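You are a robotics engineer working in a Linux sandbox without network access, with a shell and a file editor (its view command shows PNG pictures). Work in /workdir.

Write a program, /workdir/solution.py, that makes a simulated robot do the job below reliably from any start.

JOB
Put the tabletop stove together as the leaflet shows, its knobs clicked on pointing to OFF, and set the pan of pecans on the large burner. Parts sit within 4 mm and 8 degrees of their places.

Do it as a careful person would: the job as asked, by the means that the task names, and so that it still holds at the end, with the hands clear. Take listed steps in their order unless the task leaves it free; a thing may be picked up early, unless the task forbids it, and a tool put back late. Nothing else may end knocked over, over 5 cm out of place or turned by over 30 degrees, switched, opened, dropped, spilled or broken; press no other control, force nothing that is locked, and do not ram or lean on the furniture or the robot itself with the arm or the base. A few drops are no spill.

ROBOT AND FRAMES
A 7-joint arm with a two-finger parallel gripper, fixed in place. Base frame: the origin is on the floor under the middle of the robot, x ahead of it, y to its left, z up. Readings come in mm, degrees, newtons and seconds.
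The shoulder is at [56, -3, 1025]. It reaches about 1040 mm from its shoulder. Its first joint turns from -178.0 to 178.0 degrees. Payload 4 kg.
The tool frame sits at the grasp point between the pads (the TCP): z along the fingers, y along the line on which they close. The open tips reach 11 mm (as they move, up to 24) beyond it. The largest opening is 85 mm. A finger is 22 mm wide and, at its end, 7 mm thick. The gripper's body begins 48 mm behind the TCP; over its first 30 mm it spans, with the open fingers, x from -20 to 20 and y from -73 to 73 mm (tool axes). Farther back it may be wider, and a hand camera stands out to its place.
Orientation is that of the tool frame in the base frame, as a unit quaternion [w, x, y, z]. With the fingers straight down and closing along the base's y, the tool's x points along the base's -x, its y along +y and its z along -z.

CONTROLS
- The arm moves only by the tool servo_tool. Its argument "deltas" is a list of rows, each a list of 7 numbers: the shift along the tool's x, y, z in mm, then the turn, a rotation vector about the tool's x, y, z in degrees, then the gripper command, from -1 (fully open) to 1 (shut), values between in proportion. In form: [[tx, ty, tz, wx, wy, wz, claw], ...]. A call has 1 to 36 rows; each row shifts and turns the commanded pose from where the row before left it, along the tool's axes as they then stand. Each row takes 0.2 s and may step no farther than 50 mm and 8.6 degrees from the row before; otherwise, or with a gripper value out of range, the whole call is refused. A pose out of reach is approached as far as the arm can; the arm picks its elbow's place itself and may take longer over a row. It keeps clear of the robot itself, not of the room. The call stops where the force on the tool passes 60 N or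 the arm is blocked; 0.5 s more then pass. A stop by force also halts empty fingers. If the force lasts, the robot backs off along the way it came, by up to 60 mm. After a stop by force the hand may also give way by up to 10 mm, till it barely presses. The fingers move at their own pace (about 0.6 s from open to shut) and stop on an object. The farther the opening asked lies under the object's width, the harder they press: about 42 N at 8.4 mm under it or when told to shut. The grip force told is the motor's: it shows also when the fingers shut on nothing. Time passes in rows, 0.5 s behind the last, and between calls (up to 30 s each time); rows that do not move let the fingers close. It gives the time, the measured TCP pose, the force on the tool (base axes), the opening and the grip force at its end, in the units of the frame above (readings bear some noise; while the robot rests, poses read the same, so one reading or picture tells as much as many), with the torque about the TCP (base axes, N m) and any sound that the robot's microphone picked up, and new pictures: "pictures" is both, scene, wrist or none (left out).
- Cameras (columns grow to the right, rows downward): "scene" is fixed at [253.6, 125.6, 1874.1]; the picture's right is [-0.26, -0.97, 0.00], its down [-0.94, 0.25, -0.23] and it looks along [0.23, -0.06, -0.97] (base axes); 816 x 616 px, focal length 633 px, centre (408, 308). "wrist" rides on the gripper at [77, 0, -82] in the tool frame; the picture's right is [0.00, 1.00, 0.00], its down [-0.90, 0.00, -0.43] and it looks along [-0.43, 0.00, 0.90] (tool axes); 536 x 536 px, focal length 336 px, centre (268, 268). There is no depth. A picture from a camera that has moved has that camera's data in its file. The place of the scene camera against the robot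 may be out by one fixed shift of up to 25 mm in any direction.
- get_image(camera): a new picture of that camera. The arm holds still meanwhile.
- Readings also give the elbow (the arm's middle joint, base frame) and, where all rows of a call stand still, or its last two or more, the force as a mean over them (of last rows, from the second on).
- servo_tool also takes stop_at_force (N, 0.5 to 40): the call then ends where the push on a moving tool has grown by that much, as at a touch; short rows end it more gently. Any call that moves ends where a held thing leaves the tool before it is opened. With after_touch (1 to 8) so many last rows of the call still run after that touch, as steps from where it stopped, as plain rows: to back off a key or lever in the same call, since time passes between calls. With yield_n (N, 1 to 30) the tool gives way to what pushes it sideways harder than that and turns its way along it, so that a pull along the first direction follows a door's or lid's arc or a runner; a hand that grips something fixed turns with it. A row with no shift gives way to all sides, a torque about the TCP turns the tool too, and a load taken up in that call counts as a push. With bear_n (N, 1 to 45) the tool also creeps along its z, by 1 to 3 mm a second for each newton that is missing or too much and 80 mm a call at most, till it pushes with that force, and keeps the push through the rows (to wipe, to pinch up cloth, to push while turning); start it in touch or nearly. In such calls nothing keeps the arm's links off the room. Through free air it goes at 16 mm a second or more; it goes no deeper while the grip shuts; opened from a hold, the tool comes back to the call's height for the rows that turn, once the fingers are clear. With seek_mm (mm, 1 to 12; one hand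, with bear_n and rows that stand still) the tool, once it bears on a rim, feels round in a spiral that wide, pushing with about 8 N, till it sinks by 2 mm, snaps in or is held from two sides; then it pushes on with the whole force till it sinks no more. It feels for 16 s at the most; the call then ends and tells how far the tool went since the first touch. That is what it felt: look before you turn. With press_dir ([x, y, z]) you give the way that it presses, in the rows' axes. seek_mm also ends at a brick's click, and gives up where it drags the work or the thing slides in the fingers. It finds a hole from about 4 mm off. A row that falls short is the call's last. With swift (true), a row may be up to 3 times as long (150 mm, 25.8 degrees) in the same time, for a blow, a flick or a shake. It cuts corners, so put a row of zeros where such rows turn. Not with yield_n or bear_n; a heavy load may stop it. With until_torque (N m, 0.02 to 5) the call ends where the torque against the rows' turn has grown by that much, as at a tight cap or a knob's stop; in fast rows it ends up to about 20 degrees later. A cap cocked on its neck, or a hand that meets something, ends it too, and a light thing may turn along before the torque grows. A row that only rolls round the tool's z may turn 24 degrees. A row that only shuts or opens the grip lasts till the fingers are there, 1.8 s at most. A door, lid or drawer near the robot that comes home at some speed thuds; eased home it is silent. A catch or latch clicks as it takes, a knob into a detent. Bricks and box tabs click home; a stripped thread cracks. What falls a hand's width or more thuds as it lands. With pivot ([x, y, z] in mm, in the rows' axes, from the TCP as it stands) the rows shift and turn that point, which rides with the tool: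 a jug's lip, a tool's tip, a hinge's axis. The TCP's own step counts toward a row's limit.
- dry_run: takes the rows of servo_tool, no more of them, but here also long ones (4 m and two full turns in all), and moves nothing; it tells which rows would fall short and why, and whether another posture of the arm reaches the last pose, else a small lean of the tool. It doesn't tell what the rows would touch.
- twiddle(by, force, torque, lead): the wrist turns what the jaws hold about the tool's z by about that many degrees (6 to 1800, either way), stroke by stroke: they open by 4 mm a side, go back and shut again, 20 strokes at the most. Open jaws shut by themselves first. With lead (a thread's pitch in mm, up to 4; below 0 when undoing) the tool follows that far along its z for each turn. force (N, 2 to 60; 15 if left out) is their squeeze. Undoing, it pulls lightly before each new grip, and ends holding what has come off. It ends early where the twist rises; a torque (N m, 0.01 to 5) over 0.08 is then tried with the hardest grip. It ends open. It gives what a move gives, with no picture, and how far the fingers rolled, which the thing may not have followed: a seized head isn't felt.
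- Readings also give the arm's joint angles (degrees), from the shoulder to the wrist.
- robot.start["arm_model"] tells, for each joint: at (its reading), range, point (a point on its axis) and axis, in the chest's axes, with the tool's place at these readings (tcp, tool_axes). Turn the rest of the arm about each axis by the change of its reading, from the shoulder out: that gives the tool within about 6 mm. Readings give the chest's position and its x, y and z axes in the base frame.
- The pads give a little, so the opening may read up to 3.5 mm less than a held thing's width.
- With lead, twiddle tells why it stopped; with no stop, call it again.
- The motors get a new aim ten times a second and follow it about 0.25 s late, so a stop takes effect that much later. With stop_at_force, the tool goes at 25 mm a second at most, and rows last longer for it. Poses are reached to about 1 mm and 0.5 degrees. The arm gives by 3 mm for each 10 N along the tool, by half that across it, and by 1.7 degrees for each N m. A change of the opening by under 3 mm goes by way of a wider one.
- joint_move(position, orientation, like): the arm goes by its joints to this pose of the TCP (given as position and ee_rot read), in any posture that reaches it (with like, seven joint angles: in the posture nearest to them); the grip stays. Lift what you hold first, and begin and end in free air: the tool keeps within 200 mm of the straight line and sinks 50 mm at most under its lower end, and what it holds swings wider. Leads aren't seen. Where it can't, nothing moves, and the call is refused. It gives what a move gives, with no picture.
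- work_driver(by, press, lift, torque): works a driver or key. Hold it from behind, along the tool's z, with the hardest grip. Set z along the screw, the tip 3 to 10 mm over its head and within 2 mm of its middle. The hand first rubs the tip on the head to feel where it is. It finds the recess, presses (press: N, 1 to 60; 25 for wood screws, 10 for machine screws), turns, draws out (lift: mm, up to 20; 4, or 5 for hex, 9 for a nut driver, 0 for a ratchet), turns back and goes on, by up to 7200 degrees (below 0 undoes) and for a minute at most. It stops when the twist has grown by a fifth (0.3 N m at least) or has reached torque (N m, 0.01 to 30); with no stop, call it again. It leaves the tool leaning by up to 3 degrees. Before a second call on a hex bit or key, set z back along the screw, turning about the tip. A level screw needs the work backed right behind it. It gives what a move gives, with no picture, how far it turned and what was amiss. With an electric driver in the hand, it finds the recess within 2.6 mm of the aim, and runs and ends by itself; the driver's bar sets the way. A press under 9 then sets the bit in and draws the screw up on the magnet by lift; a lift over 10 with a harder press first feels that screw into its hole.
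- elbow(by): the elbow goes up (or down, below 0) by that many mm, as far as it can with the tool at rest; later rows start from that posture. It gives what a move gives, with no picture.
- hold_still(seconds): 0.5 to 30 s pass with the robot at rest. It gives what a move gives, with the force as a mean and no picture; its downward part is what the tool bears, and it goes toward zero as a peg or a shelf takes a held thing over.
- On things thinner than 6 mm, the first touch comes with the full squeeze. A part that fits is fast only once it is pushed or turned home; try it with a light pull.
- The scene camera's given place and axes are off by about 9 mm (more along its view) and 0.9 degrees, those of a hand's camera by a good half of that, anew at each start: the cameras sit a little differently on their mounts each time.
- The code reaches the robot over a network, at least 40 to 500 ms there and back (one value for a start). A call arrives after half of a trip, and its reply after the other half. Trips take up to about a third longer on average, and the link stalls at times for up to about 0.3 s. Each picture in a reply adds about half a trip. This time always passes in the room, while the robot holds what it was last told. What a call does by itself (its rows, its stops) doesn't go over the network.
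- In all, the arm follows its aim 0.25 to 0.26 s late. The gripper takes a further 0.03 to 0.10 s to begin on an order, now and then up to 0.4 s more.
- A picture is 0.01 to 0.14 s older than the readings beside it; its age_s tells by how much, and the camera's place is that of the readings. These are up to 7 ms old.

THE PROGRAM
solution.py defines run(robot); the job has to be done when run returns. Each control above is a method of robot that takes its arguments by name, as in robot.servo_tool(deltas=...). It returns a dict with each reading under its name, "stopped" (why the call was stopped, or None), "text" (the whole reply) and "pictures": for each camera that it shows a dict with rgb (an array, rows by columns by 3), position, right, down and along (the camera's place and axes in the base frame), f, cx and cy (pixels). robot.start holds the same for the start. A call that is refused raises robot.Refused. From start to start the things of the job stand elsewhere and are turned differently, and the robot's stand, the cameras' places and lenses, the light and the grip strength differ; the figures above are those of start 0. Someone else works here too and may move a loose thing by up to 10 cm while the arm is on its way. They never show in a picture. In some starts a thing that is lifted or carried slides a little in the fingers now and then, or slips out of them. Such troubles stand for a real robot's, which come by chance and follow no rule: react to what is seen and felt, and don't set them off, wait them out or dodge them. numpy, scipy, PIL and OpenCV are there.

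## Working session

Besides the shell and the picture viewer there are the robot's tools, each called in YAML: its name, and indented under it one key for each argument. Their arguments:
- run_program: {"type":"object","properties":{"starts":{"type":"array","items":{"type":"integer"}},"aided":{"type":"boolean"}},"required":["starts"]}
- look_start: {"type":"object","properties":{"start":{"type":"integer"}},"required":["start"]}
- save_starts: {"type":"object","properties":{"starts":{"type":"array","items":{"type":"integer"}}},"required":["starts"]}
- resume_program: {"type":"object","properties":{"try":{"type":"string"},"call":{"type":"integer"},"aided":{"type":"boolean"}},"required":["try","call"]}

Start 0 reads:
t: 0.0
position: [298.5, -332.5, 1023.8]
ee_rot: [0.0, 0.0, 1.0, 0.0]
contact_force: [0.6, 0.3, 0.1]
wrist_torque: [-0.03, 0.03, -0.01]
opening: 85.1
grasp_force: 0.1
joint angles: [-54.2, 15.2, 0.3, 92.9, -0.1, 71.9, -125.5]
elbow: [120.4, -94.1, 1430.8]
chest position: [0.0, 0.1, 1024.8]
chest axes: [[1.0, -0.0004, 0.0], [0.0004, 1.0, 0.0], [0.0, 0.0, 1.0]]
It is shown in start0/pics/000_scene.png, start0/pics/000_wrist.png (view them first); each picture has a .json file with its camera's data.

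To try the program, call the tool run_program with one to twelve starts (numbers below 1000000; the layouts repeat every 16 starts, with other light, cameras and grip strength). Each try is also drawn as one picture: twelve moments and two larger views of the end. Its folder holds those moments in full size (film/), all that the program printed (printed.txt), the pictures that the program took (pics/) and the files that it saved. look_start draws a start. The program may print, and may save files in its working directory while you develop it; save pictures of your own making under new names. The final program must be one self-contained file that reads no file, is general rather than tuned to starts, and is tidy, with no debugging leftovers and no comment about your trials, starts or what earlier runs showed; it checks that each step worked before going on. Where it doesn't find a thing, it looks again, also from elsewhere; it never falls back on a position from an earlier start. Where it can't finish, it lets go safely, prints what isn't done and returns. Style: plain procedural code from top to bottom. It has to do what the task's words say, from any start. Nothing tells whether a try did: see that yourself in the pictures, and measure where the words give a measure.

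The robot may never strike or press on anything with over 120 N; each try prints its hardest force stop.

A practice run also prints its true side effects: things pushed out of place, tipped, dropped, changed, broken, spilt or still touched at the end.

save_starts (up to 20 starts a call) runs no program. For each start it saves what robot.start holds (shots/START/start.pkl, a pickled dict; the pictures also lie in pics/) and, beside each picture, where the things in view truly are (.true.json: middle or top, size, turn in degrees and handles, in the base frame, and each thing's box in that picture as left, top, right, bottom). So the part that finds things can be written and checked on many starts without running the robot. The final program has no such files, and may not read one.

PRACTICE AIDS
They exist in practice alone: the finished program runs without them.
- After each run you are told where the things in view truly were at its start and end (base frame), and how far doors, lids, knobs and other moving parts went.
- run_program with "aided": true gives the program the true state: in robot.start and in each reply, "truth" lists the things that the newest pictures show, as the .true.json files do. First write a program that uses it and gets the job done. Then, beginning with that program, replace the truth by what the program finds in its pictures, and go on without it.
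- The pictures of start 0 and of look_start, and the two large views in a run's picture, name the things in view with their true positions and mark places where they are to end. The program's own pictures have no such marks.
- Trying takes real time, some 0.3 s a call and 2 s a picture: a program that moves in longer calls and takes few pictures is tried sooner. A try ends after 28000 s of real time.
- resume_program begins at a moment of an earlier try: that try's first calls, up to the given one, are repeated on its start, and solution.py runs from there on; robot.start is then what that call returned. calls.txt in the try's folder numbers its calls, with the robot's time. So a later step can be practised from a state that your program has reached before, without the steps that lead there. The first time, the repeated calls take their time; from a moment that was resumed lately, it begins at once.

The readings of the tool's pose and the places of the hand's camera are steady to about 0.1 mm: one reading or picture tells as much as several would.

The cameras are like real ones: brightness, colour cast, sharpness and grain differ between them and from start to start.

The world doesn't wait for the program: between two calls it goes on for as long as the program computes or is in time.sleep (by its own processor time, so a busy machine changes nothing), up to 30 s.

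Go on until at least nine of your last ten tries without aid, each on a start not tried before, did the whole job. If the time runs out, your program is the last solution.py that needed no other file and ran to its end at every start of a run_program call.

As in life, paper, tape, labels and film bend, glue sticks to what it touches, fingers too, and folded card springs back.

```bash
cd /workdir; ls -laR . | head -50; cat start0/pics/*.json; nproc; python3 -c "import cv2, scipy, numpy; print(cv2.__version__, scipy.__version__, numpy.__version__)"
```

```text
.:
total 16
drwxr-xr-x  4 agent agent 4096 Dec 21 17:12 .
drwxr-xr-x 22 root  root  4096 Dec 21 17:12 ..
drwxr-xr-x  2 agent agent 4096 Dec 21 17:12 pics
drwxr-xr-x  3 agent agent 4096 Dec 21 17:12 start0

./pics:
total 8
drwxr-xr-x 2 agent agent 4096 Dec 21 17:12 .
drwxr-xr-x 4 agent agent 4096 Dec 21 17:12 ..

./start0:
total 12
drwxr-xr-x 3 agent agent 4096 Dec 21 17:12 .
drwxr-xr-x 4 agent agent 4096 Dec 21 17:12 ..
drwxr-xr-x 2 agent agent 4096 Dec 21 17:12 pics

./start0/pics:
total 1012
drwxr-xr-x 2 agent agent   4096 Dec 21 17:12 .
drwxr-xr-x 3 agent agent   4096 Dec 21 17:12 ..
-rw-r--r-- 1 agent agent    197 Jan  1  1970 000_scene.json
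-rw-r--r-- 1 agent agent 662611 Jan  1  1970 000_scene.png
-rw-r--r-- 1 agent agent    196 Jan  1  1970 000_wrist.json
-rw-r--r-- 1 agent agent 356058 Jan  1  1970 000_wrist.png
{"position": [253.6, 125.6, 1874.1], "right": [-0.2566, -0.9665, 0.0], "down": [-0.9396, 0.2494, -0.2345], "along": [0.2267, -0.0602, -0.9721], "f": 633.4, "cx": 408.0, "cy": 308.0, "age_s": 0.041}{"position": [222.2, -332.8, 1105.1], "right": [0.0012, 1.0, -0.0016], "down": [0.9028, -0.0004, 0.4301], "along": [0.4301, -0.0019, -0.9028], "f": 335.5, "cx": 268.0, "cy": 268.0, "age_s": 0.036}2
4.12.0 1.16.1 2.3.5
```

View /workdir/start0/pics/000_scene.png

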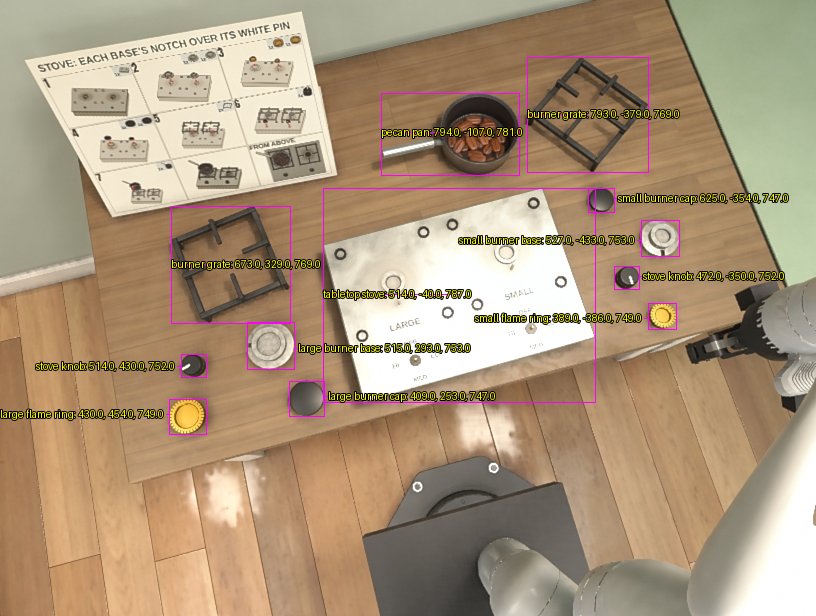

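View /workdir/start0/pics/000_wrist.png

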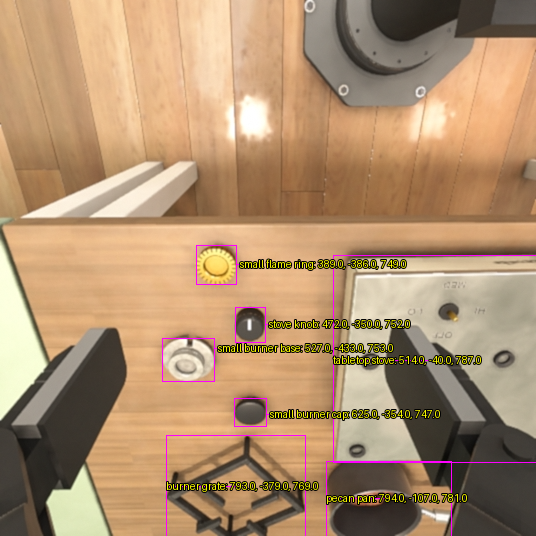

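save_starts:
  starts: [0,1,2,3,4,5,6,7,8,9,10,11,12,13,14,15]

```text
shots/0: start.pkl, pics/000_scene.true.json, pics/000_wrist.true.json
shots/1: start.pkl, pics/000_scene.true.json, pics/000_wrist.true.json
shots/2: start.pkl, pics/000_scene.true.json, pics/000_wrist.true.json
shots/3: start.pkl, pics/000_scene.true.json, pics/000_wrist.true.json
shots/4: start.pkl, pics/000_scene.true.json, pics/000_wrist.true.json
shots/5: start.pkl, pics/000_scene.true.json, pics/000_wrist.true.json
shots/6: start.pkl, pics/000_scene.true.json, pics/000_wrist.true.json
shots/7: start.pkl, pics/000_scene.true.json, pics/000_wrist.true.json
shots/8: start.pkl, pics/000_scene.true.json, pics/000_wrist.true.json
shots/9: start.pkl, pics/000_scene.true.json, pics/000_wrist.true.json
shots/10: start.pkl, pics/000_scene.true.json, pics/000_wrist.true.json
shots/11: start.pkl, pics/000_scene.true.json, pics/000_wrist.true.json
shots/12: start.pkl, pics/000_scene.true.json, pics/000_wrist.true.json
shots/13: start.pkl, pics/000_scene.true.json, pics/000_wrist.true.json
shots/14: start.pkl, pics/000_scene.true.json, pics/000_wrist.true.json
shots/15: start.pkl, pics/000_scene.true.json, pics/000_wrist.true.json
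```

```bash
cd /workdir; ls -R shots | head -30; cat shots/0/pics/*scene.true.json; python3 -c "
import pickle
d=pickle.load(open('shots/0/start.pkl','rb'))
for k,v in d.items():
    if k!='pictures': print(k,v)
"
```

```text
shots:
0
1
10
11
12
13
14
15
2
3
4
5
6
7
8
9

shots/0:
pics
start.pkl

shots/0/pics:
000_scene.json
000_scene.png
000_scene.true.json
000_wrist.json
000_wrist.png
000_wrist.true.json

{"time_s": 0.0, "things": [{"name": "tabletop stove", "centre": [514.0, -40.0, 787.0], "size": [400.0, 280.0, 94.0], "yaw": -89.0, "tilt": 0, "foot_top_z": [740.0, 834.0], "box": [323, 188, 595, 402]}, {"name": "large burner base", "centre": [515.0, 293.0, 753.0], "size": [81.0, 82.0, 26.0], "yaw": 166.0, "tilt": 0, "foot_top_z": [740.0, 766.0], "box": [247, 322, 294, 369]}, {"name": "large flame ring", "centre": [430.0, 454.0, 749.0], "size": [58.0, 58.0, 18.0], "yaw": -32.0, "tilt": 0, "foot_top_z": [740.0, 758.0], "box": [169, 399, 206, 434]}, {"name": "large burner cap", "centre": [409.0, 253.0, 747.0], "size": [60.0, 60.0, 15.0], "yaw": -94.0, "tilt": 0, "foot_top_z": [740.0, 755.0], "box": [289, 381, 324, 416]}, {"name": "burner grate", "centre": [673.0, 329.0, 769.0], "size": [158.0, 158.0, 58.0], "yaw": 9.0, "tilt": 0, "foot_top_z": [740.0, 798.0], "box": [171, 206, 290, 323]}, {"name": "small burner base", "centre": [527.0, -433.0, 753.0], "size": [67.0, 68.0, 26.0], "yaw": -100.0, "tilt": 0, "foot_top_z": [740.0, 766.0], "box": [641, 220, 679, 256]}, {"name": "small flame ring", "centre": [389.0, -386.0, 749.0], "size": [44.0, 44.0, 18.0], "yaw": 99.0, "tilt": 0, "foot_top_z": [740.0, 758.0], "box": [648, 303, 676, 329]}, {"name": "small burner cap", "centre": [625.0, -354.0, 747.0], "size": [46.0, 46.0, 15.0], "yaw": -83.0, "tilt": 0, "foot_top_z": [740.0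, 755.0], "box": [588, 188, 614, 212]}, {"name": "burner grate", "centre": [793.0, -379.0, 769.0], "size": [158.0, 158.0, 58.0], "yaw": -55.0, "tilt": 0, "foot_top_z": [740.0, 798.0], "box": [527, 57, 648, 172]}, {"name": "pecan pan", "centre": [794.0, -107.0, 781.0], "size": [257.0, 142.0, 82.0], "yaw": 93.0, "tilt": 0, "foot_top_z": [740.0, 822.0], "handles": [[789.0, -35.0, 805.0]], "box": [381, 93, 519, 175]}, {"name": "stove knob", "centre": [514.0, 430.0, 752.0], "size": [38.0, 38.0, 24.0], "yaw": 18.0, "tilt": 0, "foot_top_z": [740.0, 764.0], "box": [181, 354, 206, 377]}, {"name": "stove knob", "centre": [472.0, -350.0, 752.0], "size": [38.0, 38.0, 24.0], "yaw": 89.0, "tilt": 0, "foot_top_z": [740.0, 764.0], "box": [614, 266, 639, 289]}]}stopped None
text t: 0.0
position: [298.5, -332.5, 1023.8]
ee_rot: [0.0, 0.0, 1.0, 0.0]
contact_force: [0.6, 0.3, 0.1]
wrist_torque: [-0.03, 0.03, -0.01]
opening: 85.1
grasp_force: 0.1
joint angles: [-54.2, 15.2, 0.3, 92.9, -0.1, 71.9, -125.5]
elbow: [120.4, -94.1, 1430.8]
chest position: [0.0, 0.1, 1024.8]
chest axes: [[1.0, -0.0004, 0.0], [0.0004, 1.0, 0.0], [0.0, 0.0, 1.0]]
t 0.0
position [298.5, -332.5, 1023.8]
ee_rot [0.0, 0.0, 1.0, 0.0]
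contact_force [0.6, 0.3, 0.1]
wrist_torque [-0.03, 0.03, -0.01]
opening 85.1
grasp_force 0.1
joint angles [-54.2, 15.2, 0.3, 92.9, -0.1, 71.9, -125.5]
elbow [120.4, -94.1, 1430.8]
chest position [0.0, 0.1, 1024.8]
chest axes [[1.0, -0.0004, 0.0], [0.0004, 1.0, 0.0], [0.0, 0.0, 1.0]]
arm_model {'at': [-54.21, 15.19, 0.34, 92.93, -0.1, 71.87, -125.45], 'range': [[-175.0, 175.0], [-126.0, 126.0], [-175.0, 175.0], [2.0, 145.0], [-175.0, 175.0], [-117.0, 117.0], [-175.0, 175.0]], 'point': [[60.0, 0.0, -128.4], [55.6, -3.1, 0.0], [82.7, -51.6, 203.0], [120.1, -92.6, 406.1], [240.2, -250.3, 341.2], [298.7, -332.2, 308.3], [298.8, -332.1, 140.8]], 'axis': [[0.0, 0.0, 1.0], [0.8112, 0.5848, 0.0], [-0.1532, 0.2125, -0.9651], [0.8145, 0.5802, -0.0015], [-0.551, 0.7744, 0.311], [0.8148, 0.5798, 0.0001], [-0.0002, 0.0001, 1.0]], 'slides': [False, False, False, False, False, False, False], 'tcp': [298.9, -332.1, -1.2], 'tool_axes': [[-1.0, 0.0003, -0.0002], [0.0003, 1.0, -0.0001], [0.0002, -0.0001, -1.0]]}
```

```bash
cd /workdir; mkdir -p w; python3 -c "
import pickle, numpy as np, cv2
ims=[];ws=[]
for s in range(16):
    d=pickle.load(open(f'shots/{s}/start.pkl','rb'))
    p=d['pictures']['scene']; w=d['pictures']['wrist']
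    print(s,d['position'],d['chest position'],p['rgb'].shape,p['position'],round(p['f']),w['rgb'].shape,round(w['f']), d['arm_model']['point'][1])
    ims.append(cv2.resize(p['rgb'][:,:,::-1],(816,616))); ws.append(cv2.resize(w['rgb'][:,:,::-1],(400,400)))
for k in range(4):
    a=ims[4*k:4*k+4]
    cv2.imwrite(f'w/m{k}.png',np.vstack([np.hstack(a[:2]),np.hstack(a[2:])]))
cv2.imwrite('w/mw.png',np.vstack([np.hstack(ws[4*k:4*k+4]) for k in range(4)]))
d=pickle.load(open(f'shots/0/start.pkl','rb'))
im=d['pictures']['scene']['rgb'][:,:,::-1]
cv2.imwrite('w/leaf0.png',cv2.resize(im[0:230,10:350],None,fx=4,fy=4,interpolation=cv2.INTER_CUBIC))
"
```

```text
0 [298.5, -332.5, 1023.8] [0.0, 0.1, 1024.8] (616, 816, 3) [ 253.6  125.6 1874.1] 633 (536, 536, 3) 336 [55.6, -3.1, 0.0]
1 [435.6, 146.5, 1109.0] [0.1, 0.0, 1024.8] (616, 816, 3) [ 294.9 -291.1 1893.3] 459 (536, 536, 3) 336 [59.5, -5.4, 0.0]
2 [338.4, 290.6, 1087.4] [0.0, -0.1, 1024.8] (616, 816, 3) [ 274.   395.6 1852.4] 499 (536, 536, 3) 336 [63.8, -3.8, 0.0]
3 [419.4, -274.5, 1092.2] [0.1, 0.1, 1025.0] (616, 816, 3) [ 129.8  457.3 1622.8] 597 (536, 536, 3) 336 [58.0, -5.0, 0.0]
4 [439.0, 137.1, 1104.6] [0.0, 0.2, 1024.8] (616, 816, 3) [ -55.2 -747.1 1531.6] 591 (536, 536, 3) 336 [57.8, -4.9, 0.0]
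5 [497.8, 69.5, 1021.1] [-0.2, 0.1, 1024.9] (616, 816, 3) [  22.7  839.7 1649.7] 846 (536, 536, 3) 336 [57.7, -4.9, 0.0]
6 [414.5, 198.8, 1068.4] [-0.0, -0.1, 1024.9] (616, 816, 3) [ 212.9 -153.7 1855.6] 693 (536, 536, 3) 336 [60.3, -5.4, 0.0]
7 [459.4, -22.2, 1043.2] [-0.0, -0.3, 1024.9] (616, 816, 3) [ 366.8  772.2 1506.2] 665 (536, 536, 3) 336 [64.4, 3.1, 0.0]
8 [446.8, 309.2, 1050.6] [0.2, 0.0, 1024.9] (616, 816, 3) [  34.2  802.9 1460.9] 632 (536, 536, 3) 336 [63.2, -4.3, 0.0]
9 [434.4, 102.2, 1055.1] [-0.0, -0.1, 1024.6] (616, 816, 3) [ -55.1 -260.4 2179.3] 846 (536, 536, 3) 336 [57.2, -4.6, 0.0]
10 [372.0, -348.4, 1009.2] [0.1, -0.0, 1024.9] (616, 816, 3) [ -20.4 -118.8 2213.7] 846 (536, 536, 3) 336 [56.0, -3.6, 0.0]
11 [437.3, -0.7, 1064.8] [0.0, -0.1, 1024.8] (616, 816, 3) [ 244.8  -18.9 1913.6] 650 (536, 536, 3) 336 [64.5, 2.9, 0.0]
12 [459.7, 15.2, 1083.3] [0.0, 0.0, 1024.9] (616, 816, 3) [  21.7   36.7 2234. ] 846 (536, 536, 3) 336 [56.1, -3.7, 0.0]
13 [394.5, 235.9, 1114.3] [-0.1, 0.0, 1024.8] (616, 816, 3) [ 293.9 -115.  1822.7] 645 (536, 536, 3) 336 [62.4, -4.8, 0.0]
14 [432.7, 156.0, 1074.0] [-0.0, -0.0, 1024.8] (616, 816, 3) [  26.6  579.5 1659.7] 550 (536, 536, 3) 336 [58.2, -5.1, 0.0]
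15 [455.3, 60.4, 1079.2] [0.1, 0.0, 1024.8] (616, 816, 3) [ 237.   -46.6 1858.6] 617 (536, 536, 3) 336 [56.9, -4.4, 0.0]
```

View /workdir/w/leaf0.png

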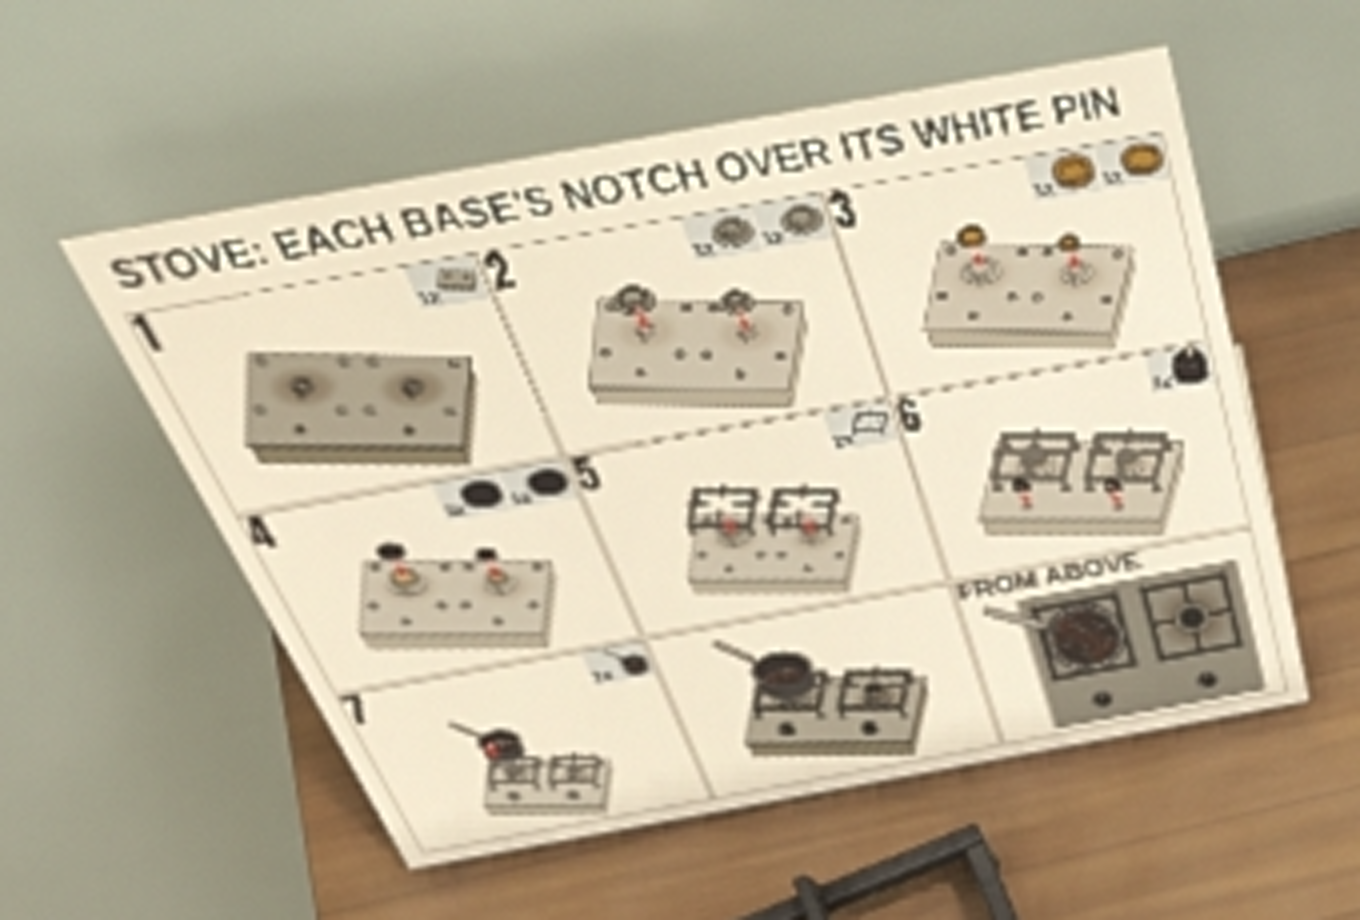

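View /workdir/w/m0.png

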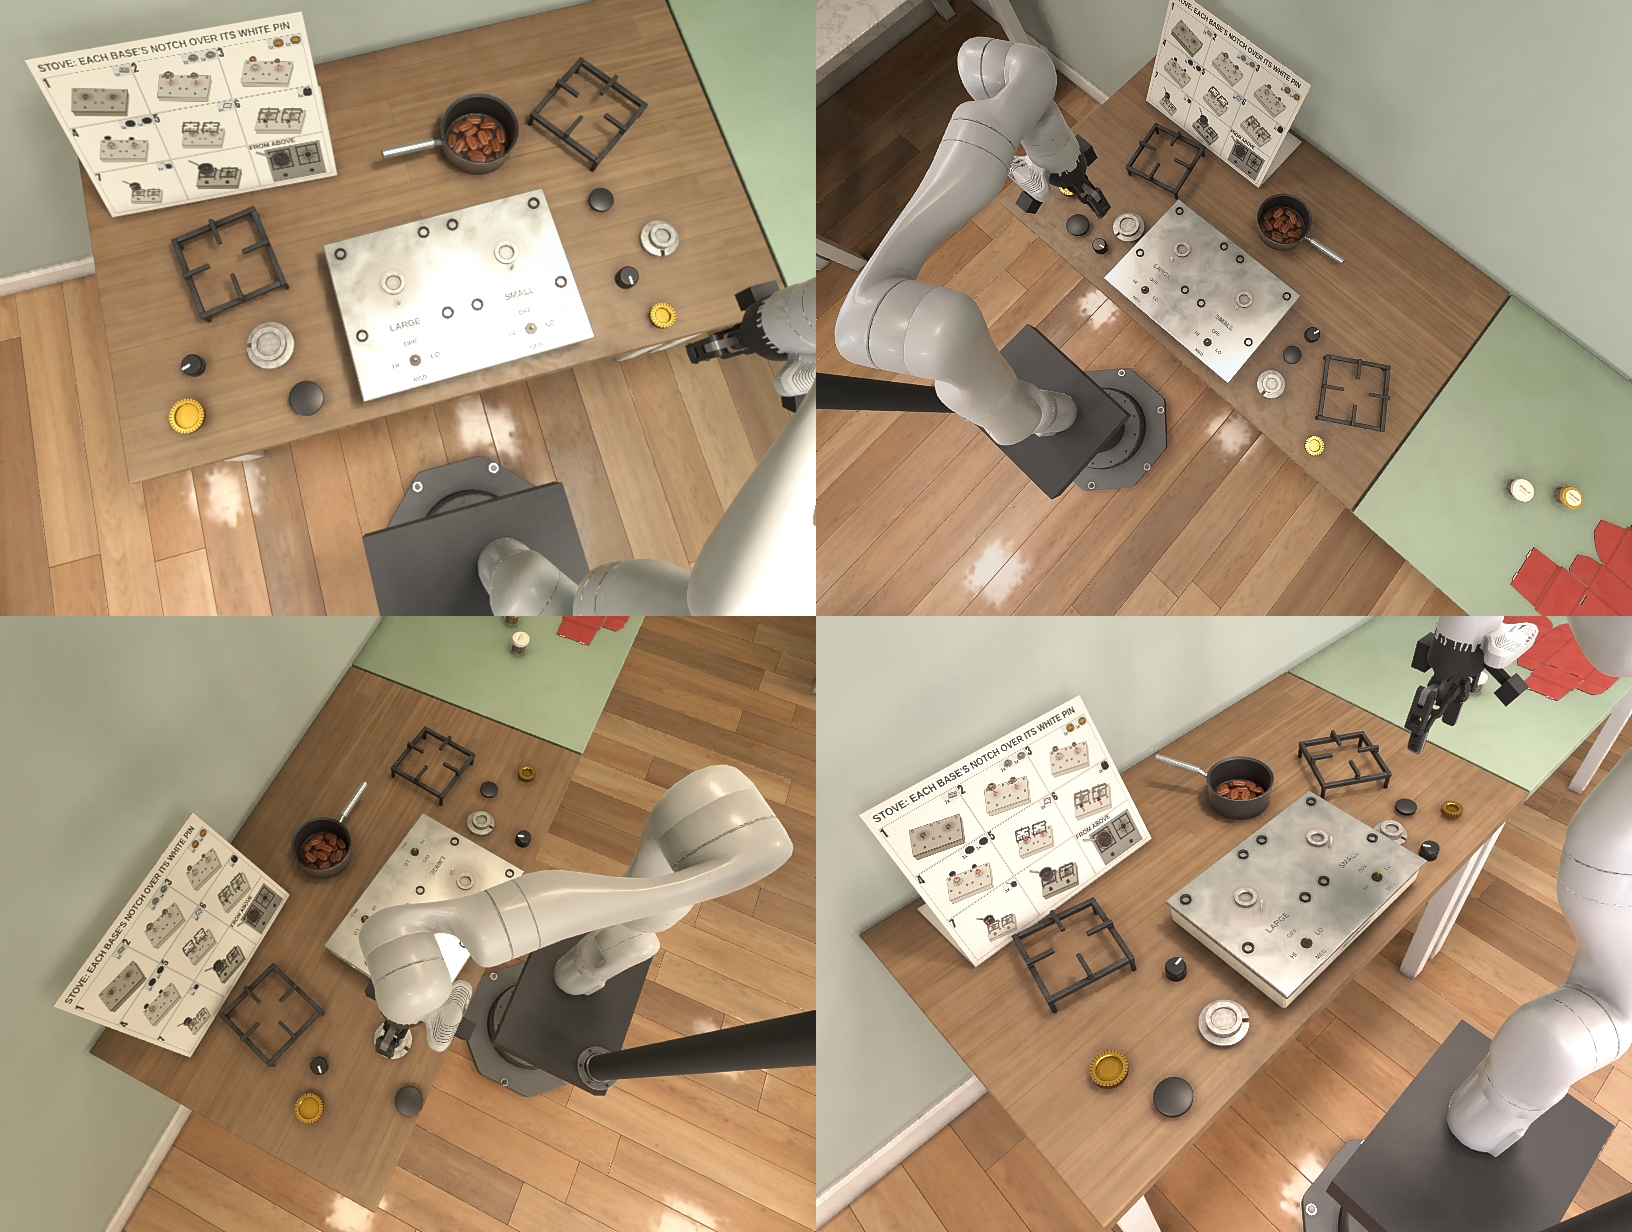

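View /workdir/w/m1.png

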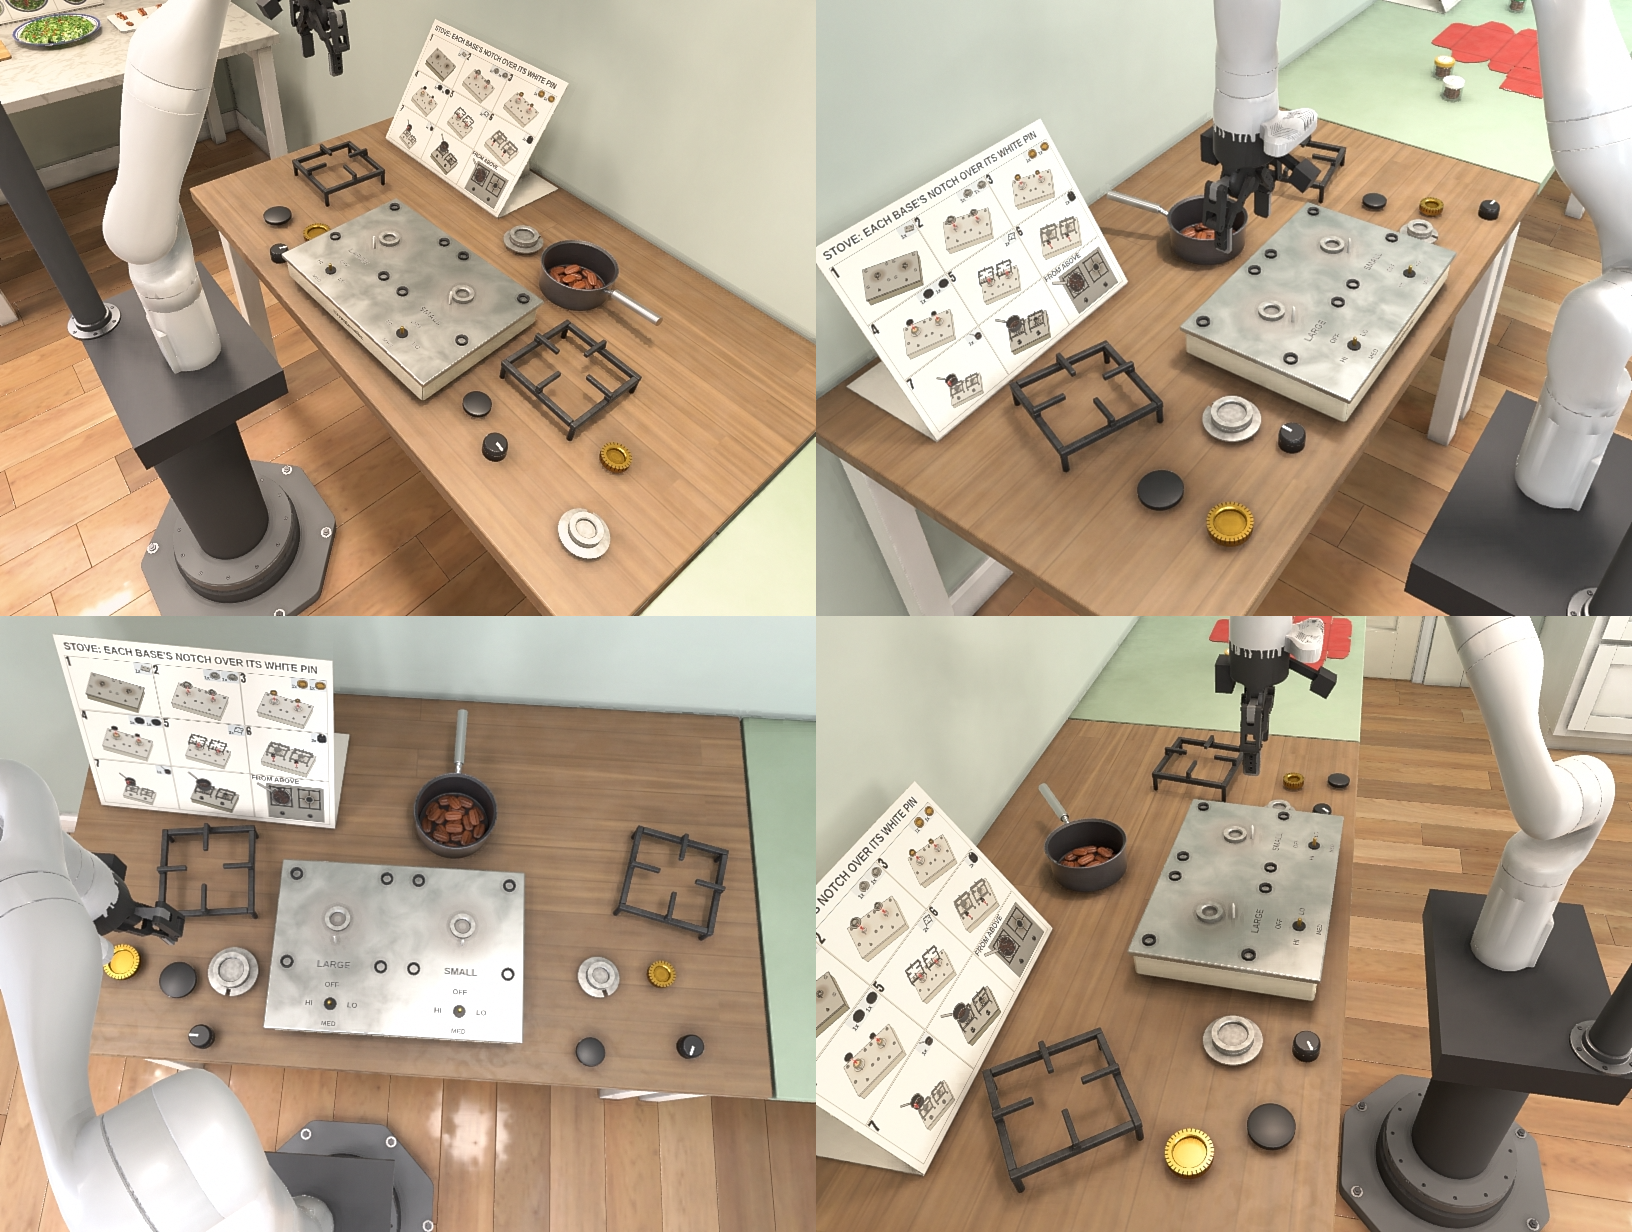

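View /workdir/w/m2.png

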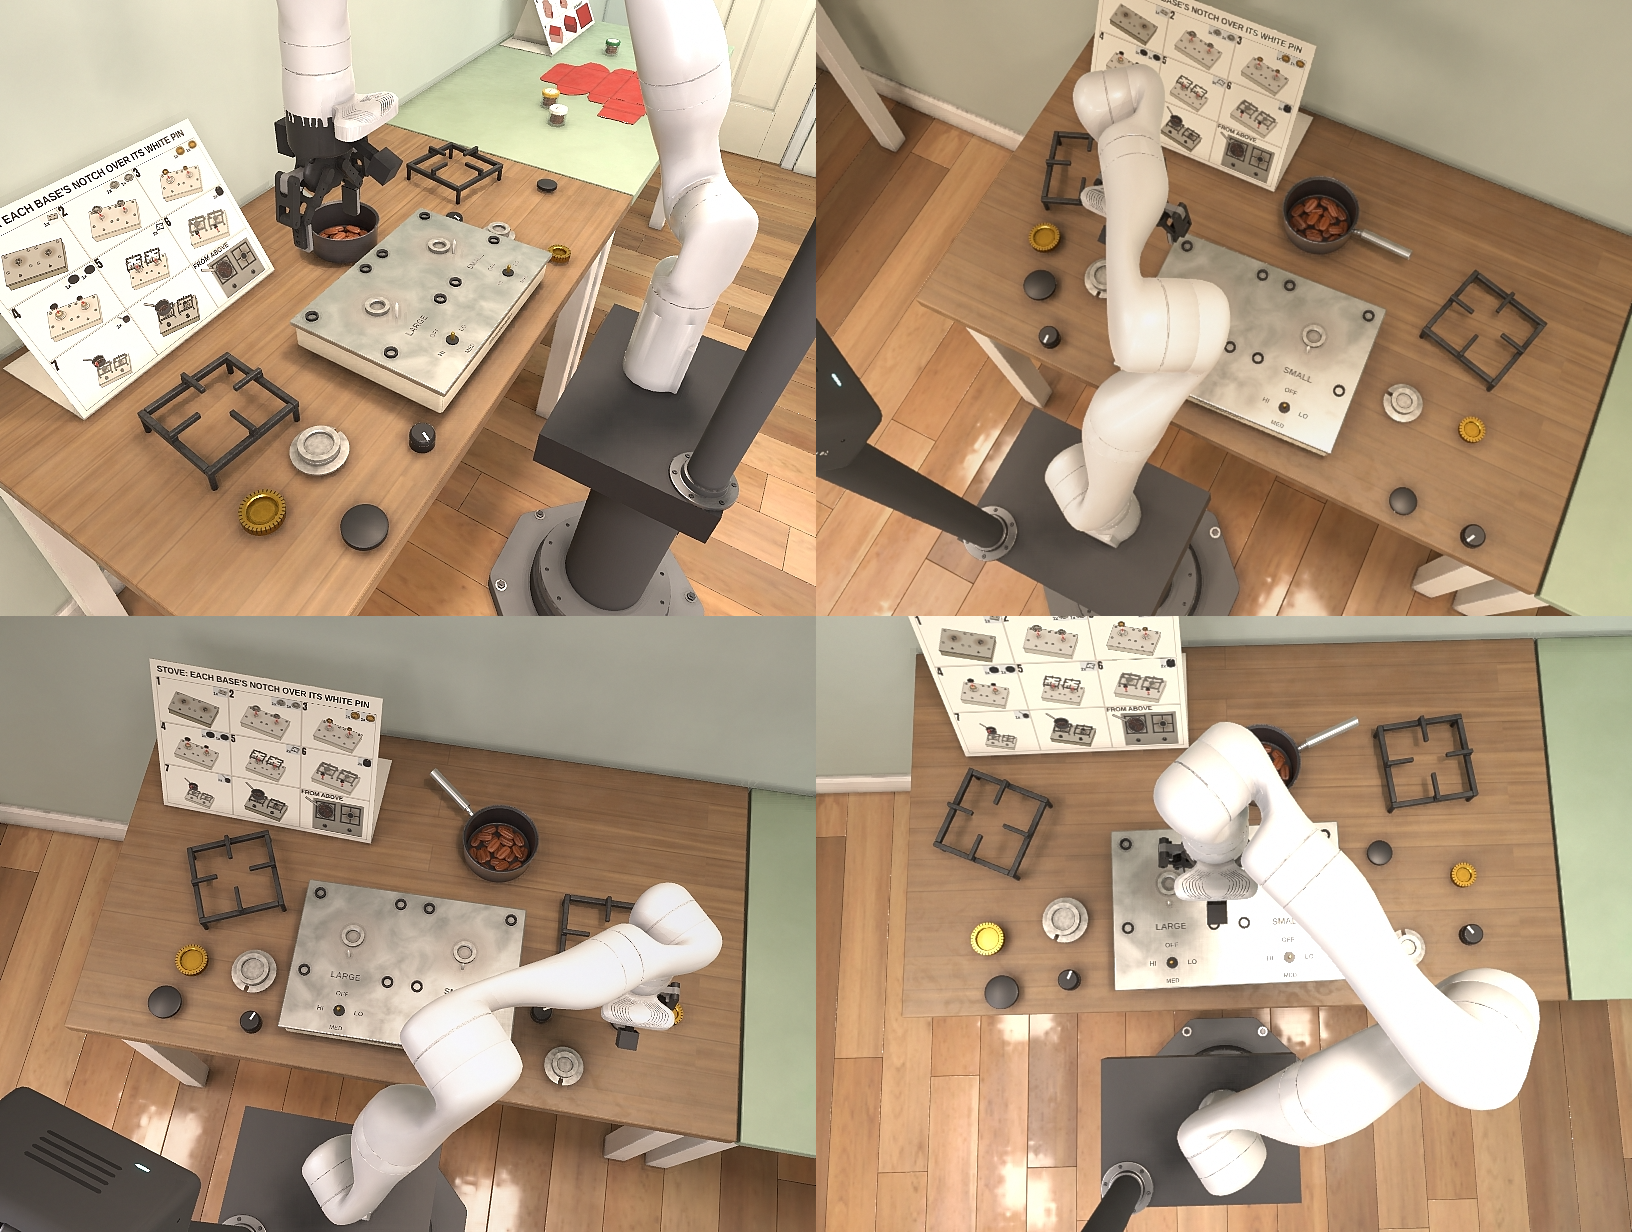

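```bash
cd /workdir; python3 -c "
import json
for s in range(16):
    T={}
    for c in ['scene']:
        th=json.load(open(f'shots/{s}/pics/000_{c}.true.json'))['things']
    print(s, '; '.join(''.join(w[0] for w in t['name'].split())+' %d,%d,%d y%d'%(*t['centre'][:2],t['foot_top_z'][0],t['yaw']) for t in th))
S={}
for s in range(16):
  for t in json.load(open(f'shots/{s}/pics/000_scene.true.json'))['things']:
    S.setdefault(t['name'],set()).add(tuple(t['size']))
for k in S: print(k,S[k])
"
```

```text
0 ts 514,-40,740 y-89; lbb 515,293,740 y166; lfr 430,454,740 y-32; lbc 409,253,740 y-94; bg 673,329,740 y9; sbb 527,-433,740 y-100; sfr 389,-386,740 y99; sbc 625,-354,740 y-83; bg 793,-379,740 y-55; pp 794,-107,740 y93; sk 514,430,740 y18; sk 472,-350,740 y89
1 ts 513,-67,740 y-89; lbb 521,201,740 y-101; lfr 503,400,740 y149; lbc 436,306,740 y-100; bg 726,252,740 y-78; sbb 448,-347,740 y-92; sfr 403,-517,740 y147; sbc 538,-342,740 y-81; bg 560,-510,740 y30; pp 789,-164,740 y-90; sk 432,219,740 y-172; sk 611,-348,740 y-112
2 ts 422,22,740 y83; lbb 364,309,740 y-97; lfr 456,510,740 y-139; lbc 277,407,740 y100; bg 620,377,740 y-16; sbb 405,-263,740 y-92; sfr 355,-447,740 y-98; sbc 424,-361,740 y-85; bg 581,-355,740 y-8; pp 708,-74,740 y-97; sk 479,427,740 y48; sk 292,-267,740 y-68
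3 ts 516,-132,740 y-90; lbb 437,147,740 y-42; lfr 508,327,740 y-137; lbc 406,288,740 y-30; bg 712,234,740 y77; sbb 488,-397,740 y-79; sfr 434,-543,740 y115; sbc 510,-487,740 y-103; bg 684,-493,740 y149; pp 838,-240,740 y28; sk 567,131,740 y-170; sk 404,-409,740 y-55
4 ts 427,-123,740 y-86; lbb 723,-128,740 y66; lfr 390,139,740 y-113; lbc 355,247,740 y-75; bg 543,298,740 y-2; sbb 349,-621,740 y117; sfr 472,-573,740 y20; sbc 373,-379,740 y49; bg 522,-433,740 y-90; pp 701,-339,740 y-95; sk 298,131,740 y-105; sk 343,-454,740 y173
5 ts 464,-125,740 y-89; lbb 464,145,740 y81; lfr 371,295,740 y178; lbc 475,298,740 y-41; bg 647,240,740 y69; sbb 424,-418,740 y-82; sfr 439,-511,740 y43; sbc 538,-473,740 y-135; bg 714,-483,740 y-79; pp 787,-176,740 y17; sk 377,130,740 y-93; sk 344,-560,740 y172; sl 878,185,740 y-90
6 ts 486,-115,740 y-90; lbb 443,156,740 y-95; lfr 446,340,740 y125; lbc 423,244,740 y-99; bg 607,215,740 y-173; sbb 472,-447,740 y-70; sfr 482,-550,740 y76; sbc 348,-432,740 y-69; bg 642,-570,740 y76; pp 792,-197,740 y-1; sk 333,192,740 y-1; sk 366,-593,740 y69
7 ts 469,-36,740 y-92; lbb 447,246,740 y-2; lfr 471,419,740 y-139; lbc 379,367,740 y-102; bg 640,387,740 y-144; sbb 445,-302,740 y-94; sfr 427,-419,740 y-12; sbc 335,-438,740 y-15; bg 623,-420,740 y172; pp 799,-128,740 y-47; sk 346,241,740 y28; sk 362,-312,740 y45
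8 ts 430,75,740 y-90; lbb 408,412,740 y-2; lfr 408,528,740 y17; lbc 289,475,740 y-171; bg 555,448,740 y-7; sbb 429,-202,740 y-31; sfr 300,-204,740 y25; sbc 423,-444,740 y99; bg 618,-362,740 y-102; pp 732,-25,740 y-13; sk 298,319,740 y61; sk 527,-194,740 y69; sl 827,340,740 y-89
9 ts 427,-82,740 y-87; lbb 434,218,740 y-87; lfr 456,364,740 y-180; lbc 368,323,740 y155; bg 612,353,740 y-159; sbb 447,-365,740 y170; sfr 452,-489,740 y157; sbc 289,-427,740 y31; bg 631,-443,740 y-107; pp 703,-148,740 y-98; sk 286,255,740 y96; sk 285,-550,740 y60
10 ts 439,-18,740 y-89; lbb 402,256,740 y-99; lfr 402,373,740 y70; lbc 318,401,740 y90; bg 569,328,740 y24; sbb 323,-319,740 y-96; sfr 448,-495,740 y-23; sbc 424,-414,740 y5; bg 557,-364,740 y-89; pp 753,-105,740 y52; sk 308,239,740 y-113; sk 413,-269,740 y-151
11 ts 425,-17,740 y-89; lbb 413,278,740 y-116; lfr 382,416,740 y-26; lbc 286,391,740 y176; bg 591,406,740 y67; sbb 346,-335,740 y97; sfr 476,-447,740 y-46; sbc 522,-298,740 y-116; bg 686,-388,740 y-83; pp 704,-137,740 y-69; sk 305,270,740 y-113; sk 367,-454,740 y-54
12 ts 416,-65,740 y-90; lbb 411,226,740 y-98; lfr 397,362,740 y15; lbc 288,322,740 y163; bg 567,305,740 y-174; sfr 380,-472,740 y-96; sbc 332,-551,740 y-163; bg 577,-465,740 y40; pp 675,-168,740 y88; sk 271,191,740 y83; sk 300,-373,740 y-76
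13 ts 580,-25,740 y-90; lbb 558,278,740 y-95; lfr 573,378,740 y-10; lbc 453,273,740 y-97; bg 714,297,740 y-82; sbb 596,-326,740 y-131; sfr 552,-423,740 y13; sbc 451,-338,740 y-38; bg 795,-364,740 y167; pp 898,-146,740 y-18; sk 486,379,740 y-166; sk 470,-267,740 y-77
14 ts 480,25,740 y-90; lbb 438,302,740 y-85; lfr 461,507,740 y-14; lbc 327,482,740 y160; bg 639,383,740 y163; sbb 511,-267,740 y-177; sfr 425,-414,740 y-3; sbc 542,-463,740 y-100; bg 675,-302,740 y19; pp 743,-55,740 y-89; sk 460,428,740 y-116; sk 357,-426,740 y15
15 ts 425,-68,740 y-91; lbb 404,206,740 y-95; lfr 440,361,740 y86; lbc 356,317,740 y100; bg 598,309,740 y45; sbb 314,-445,740 y-180; sfr 520,-482,740 y29; sbc 431,-431,740 y-164; bg 677,-437,740 y92; pp 724,-217,740 y5; sk 285,208,740 y-71; sk 530,-333,740 y-29
tabletop stove {(400.0, 280.0, 94.0)}
large burner base {(81.0, 82.0, 26.0)}
large flame ring {(58.0, 58.0, 18.0)}
large burner cap {(60.0, 60.0, 15.0)}
burner grate {(158.0, 158.0, 58.0)}
small burner base {(67.0, 68.0, 26.0)}
small flame ring {(44.0, 44.0, 18.0)}
small burner cap {(46.0, 46.0, 15.0)}
pecan pan {(257.0, 142.0, 82.0)}
stove knob {(38.0, 38.0, 24.0)}
stove leaflet {(420.0, 193.0, 265.0)}
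```

look_start:
  start: 2

```text
t: 0.0
position: [338.4, 290.6, 1087.4]
ee_rot: [0.0, 0.0, 1.0, 0.0]
contact_force: [0.1, 0.8, -0.4]
wrist_torque: [0.0, -0.01, 0.01]
opening: 84.9
grasp_force: 0.0
joint angles: [45.3, 12.4, -1.0, 84.6, 0.2, 82.9, 133.7]
elbow: [128.7, 64.6, 1434.3]
chest position: [0.0, -0.1, 1024.8]
chest axes: [[1.0, -0.0004, 0.0], [0.0004, 1.0, 0.0], [0.0, 0.0, 1.0]]
pictures: runs/002_start2/pics/000_scene.png, runs/002_start2/pics/000_wrist.png
```

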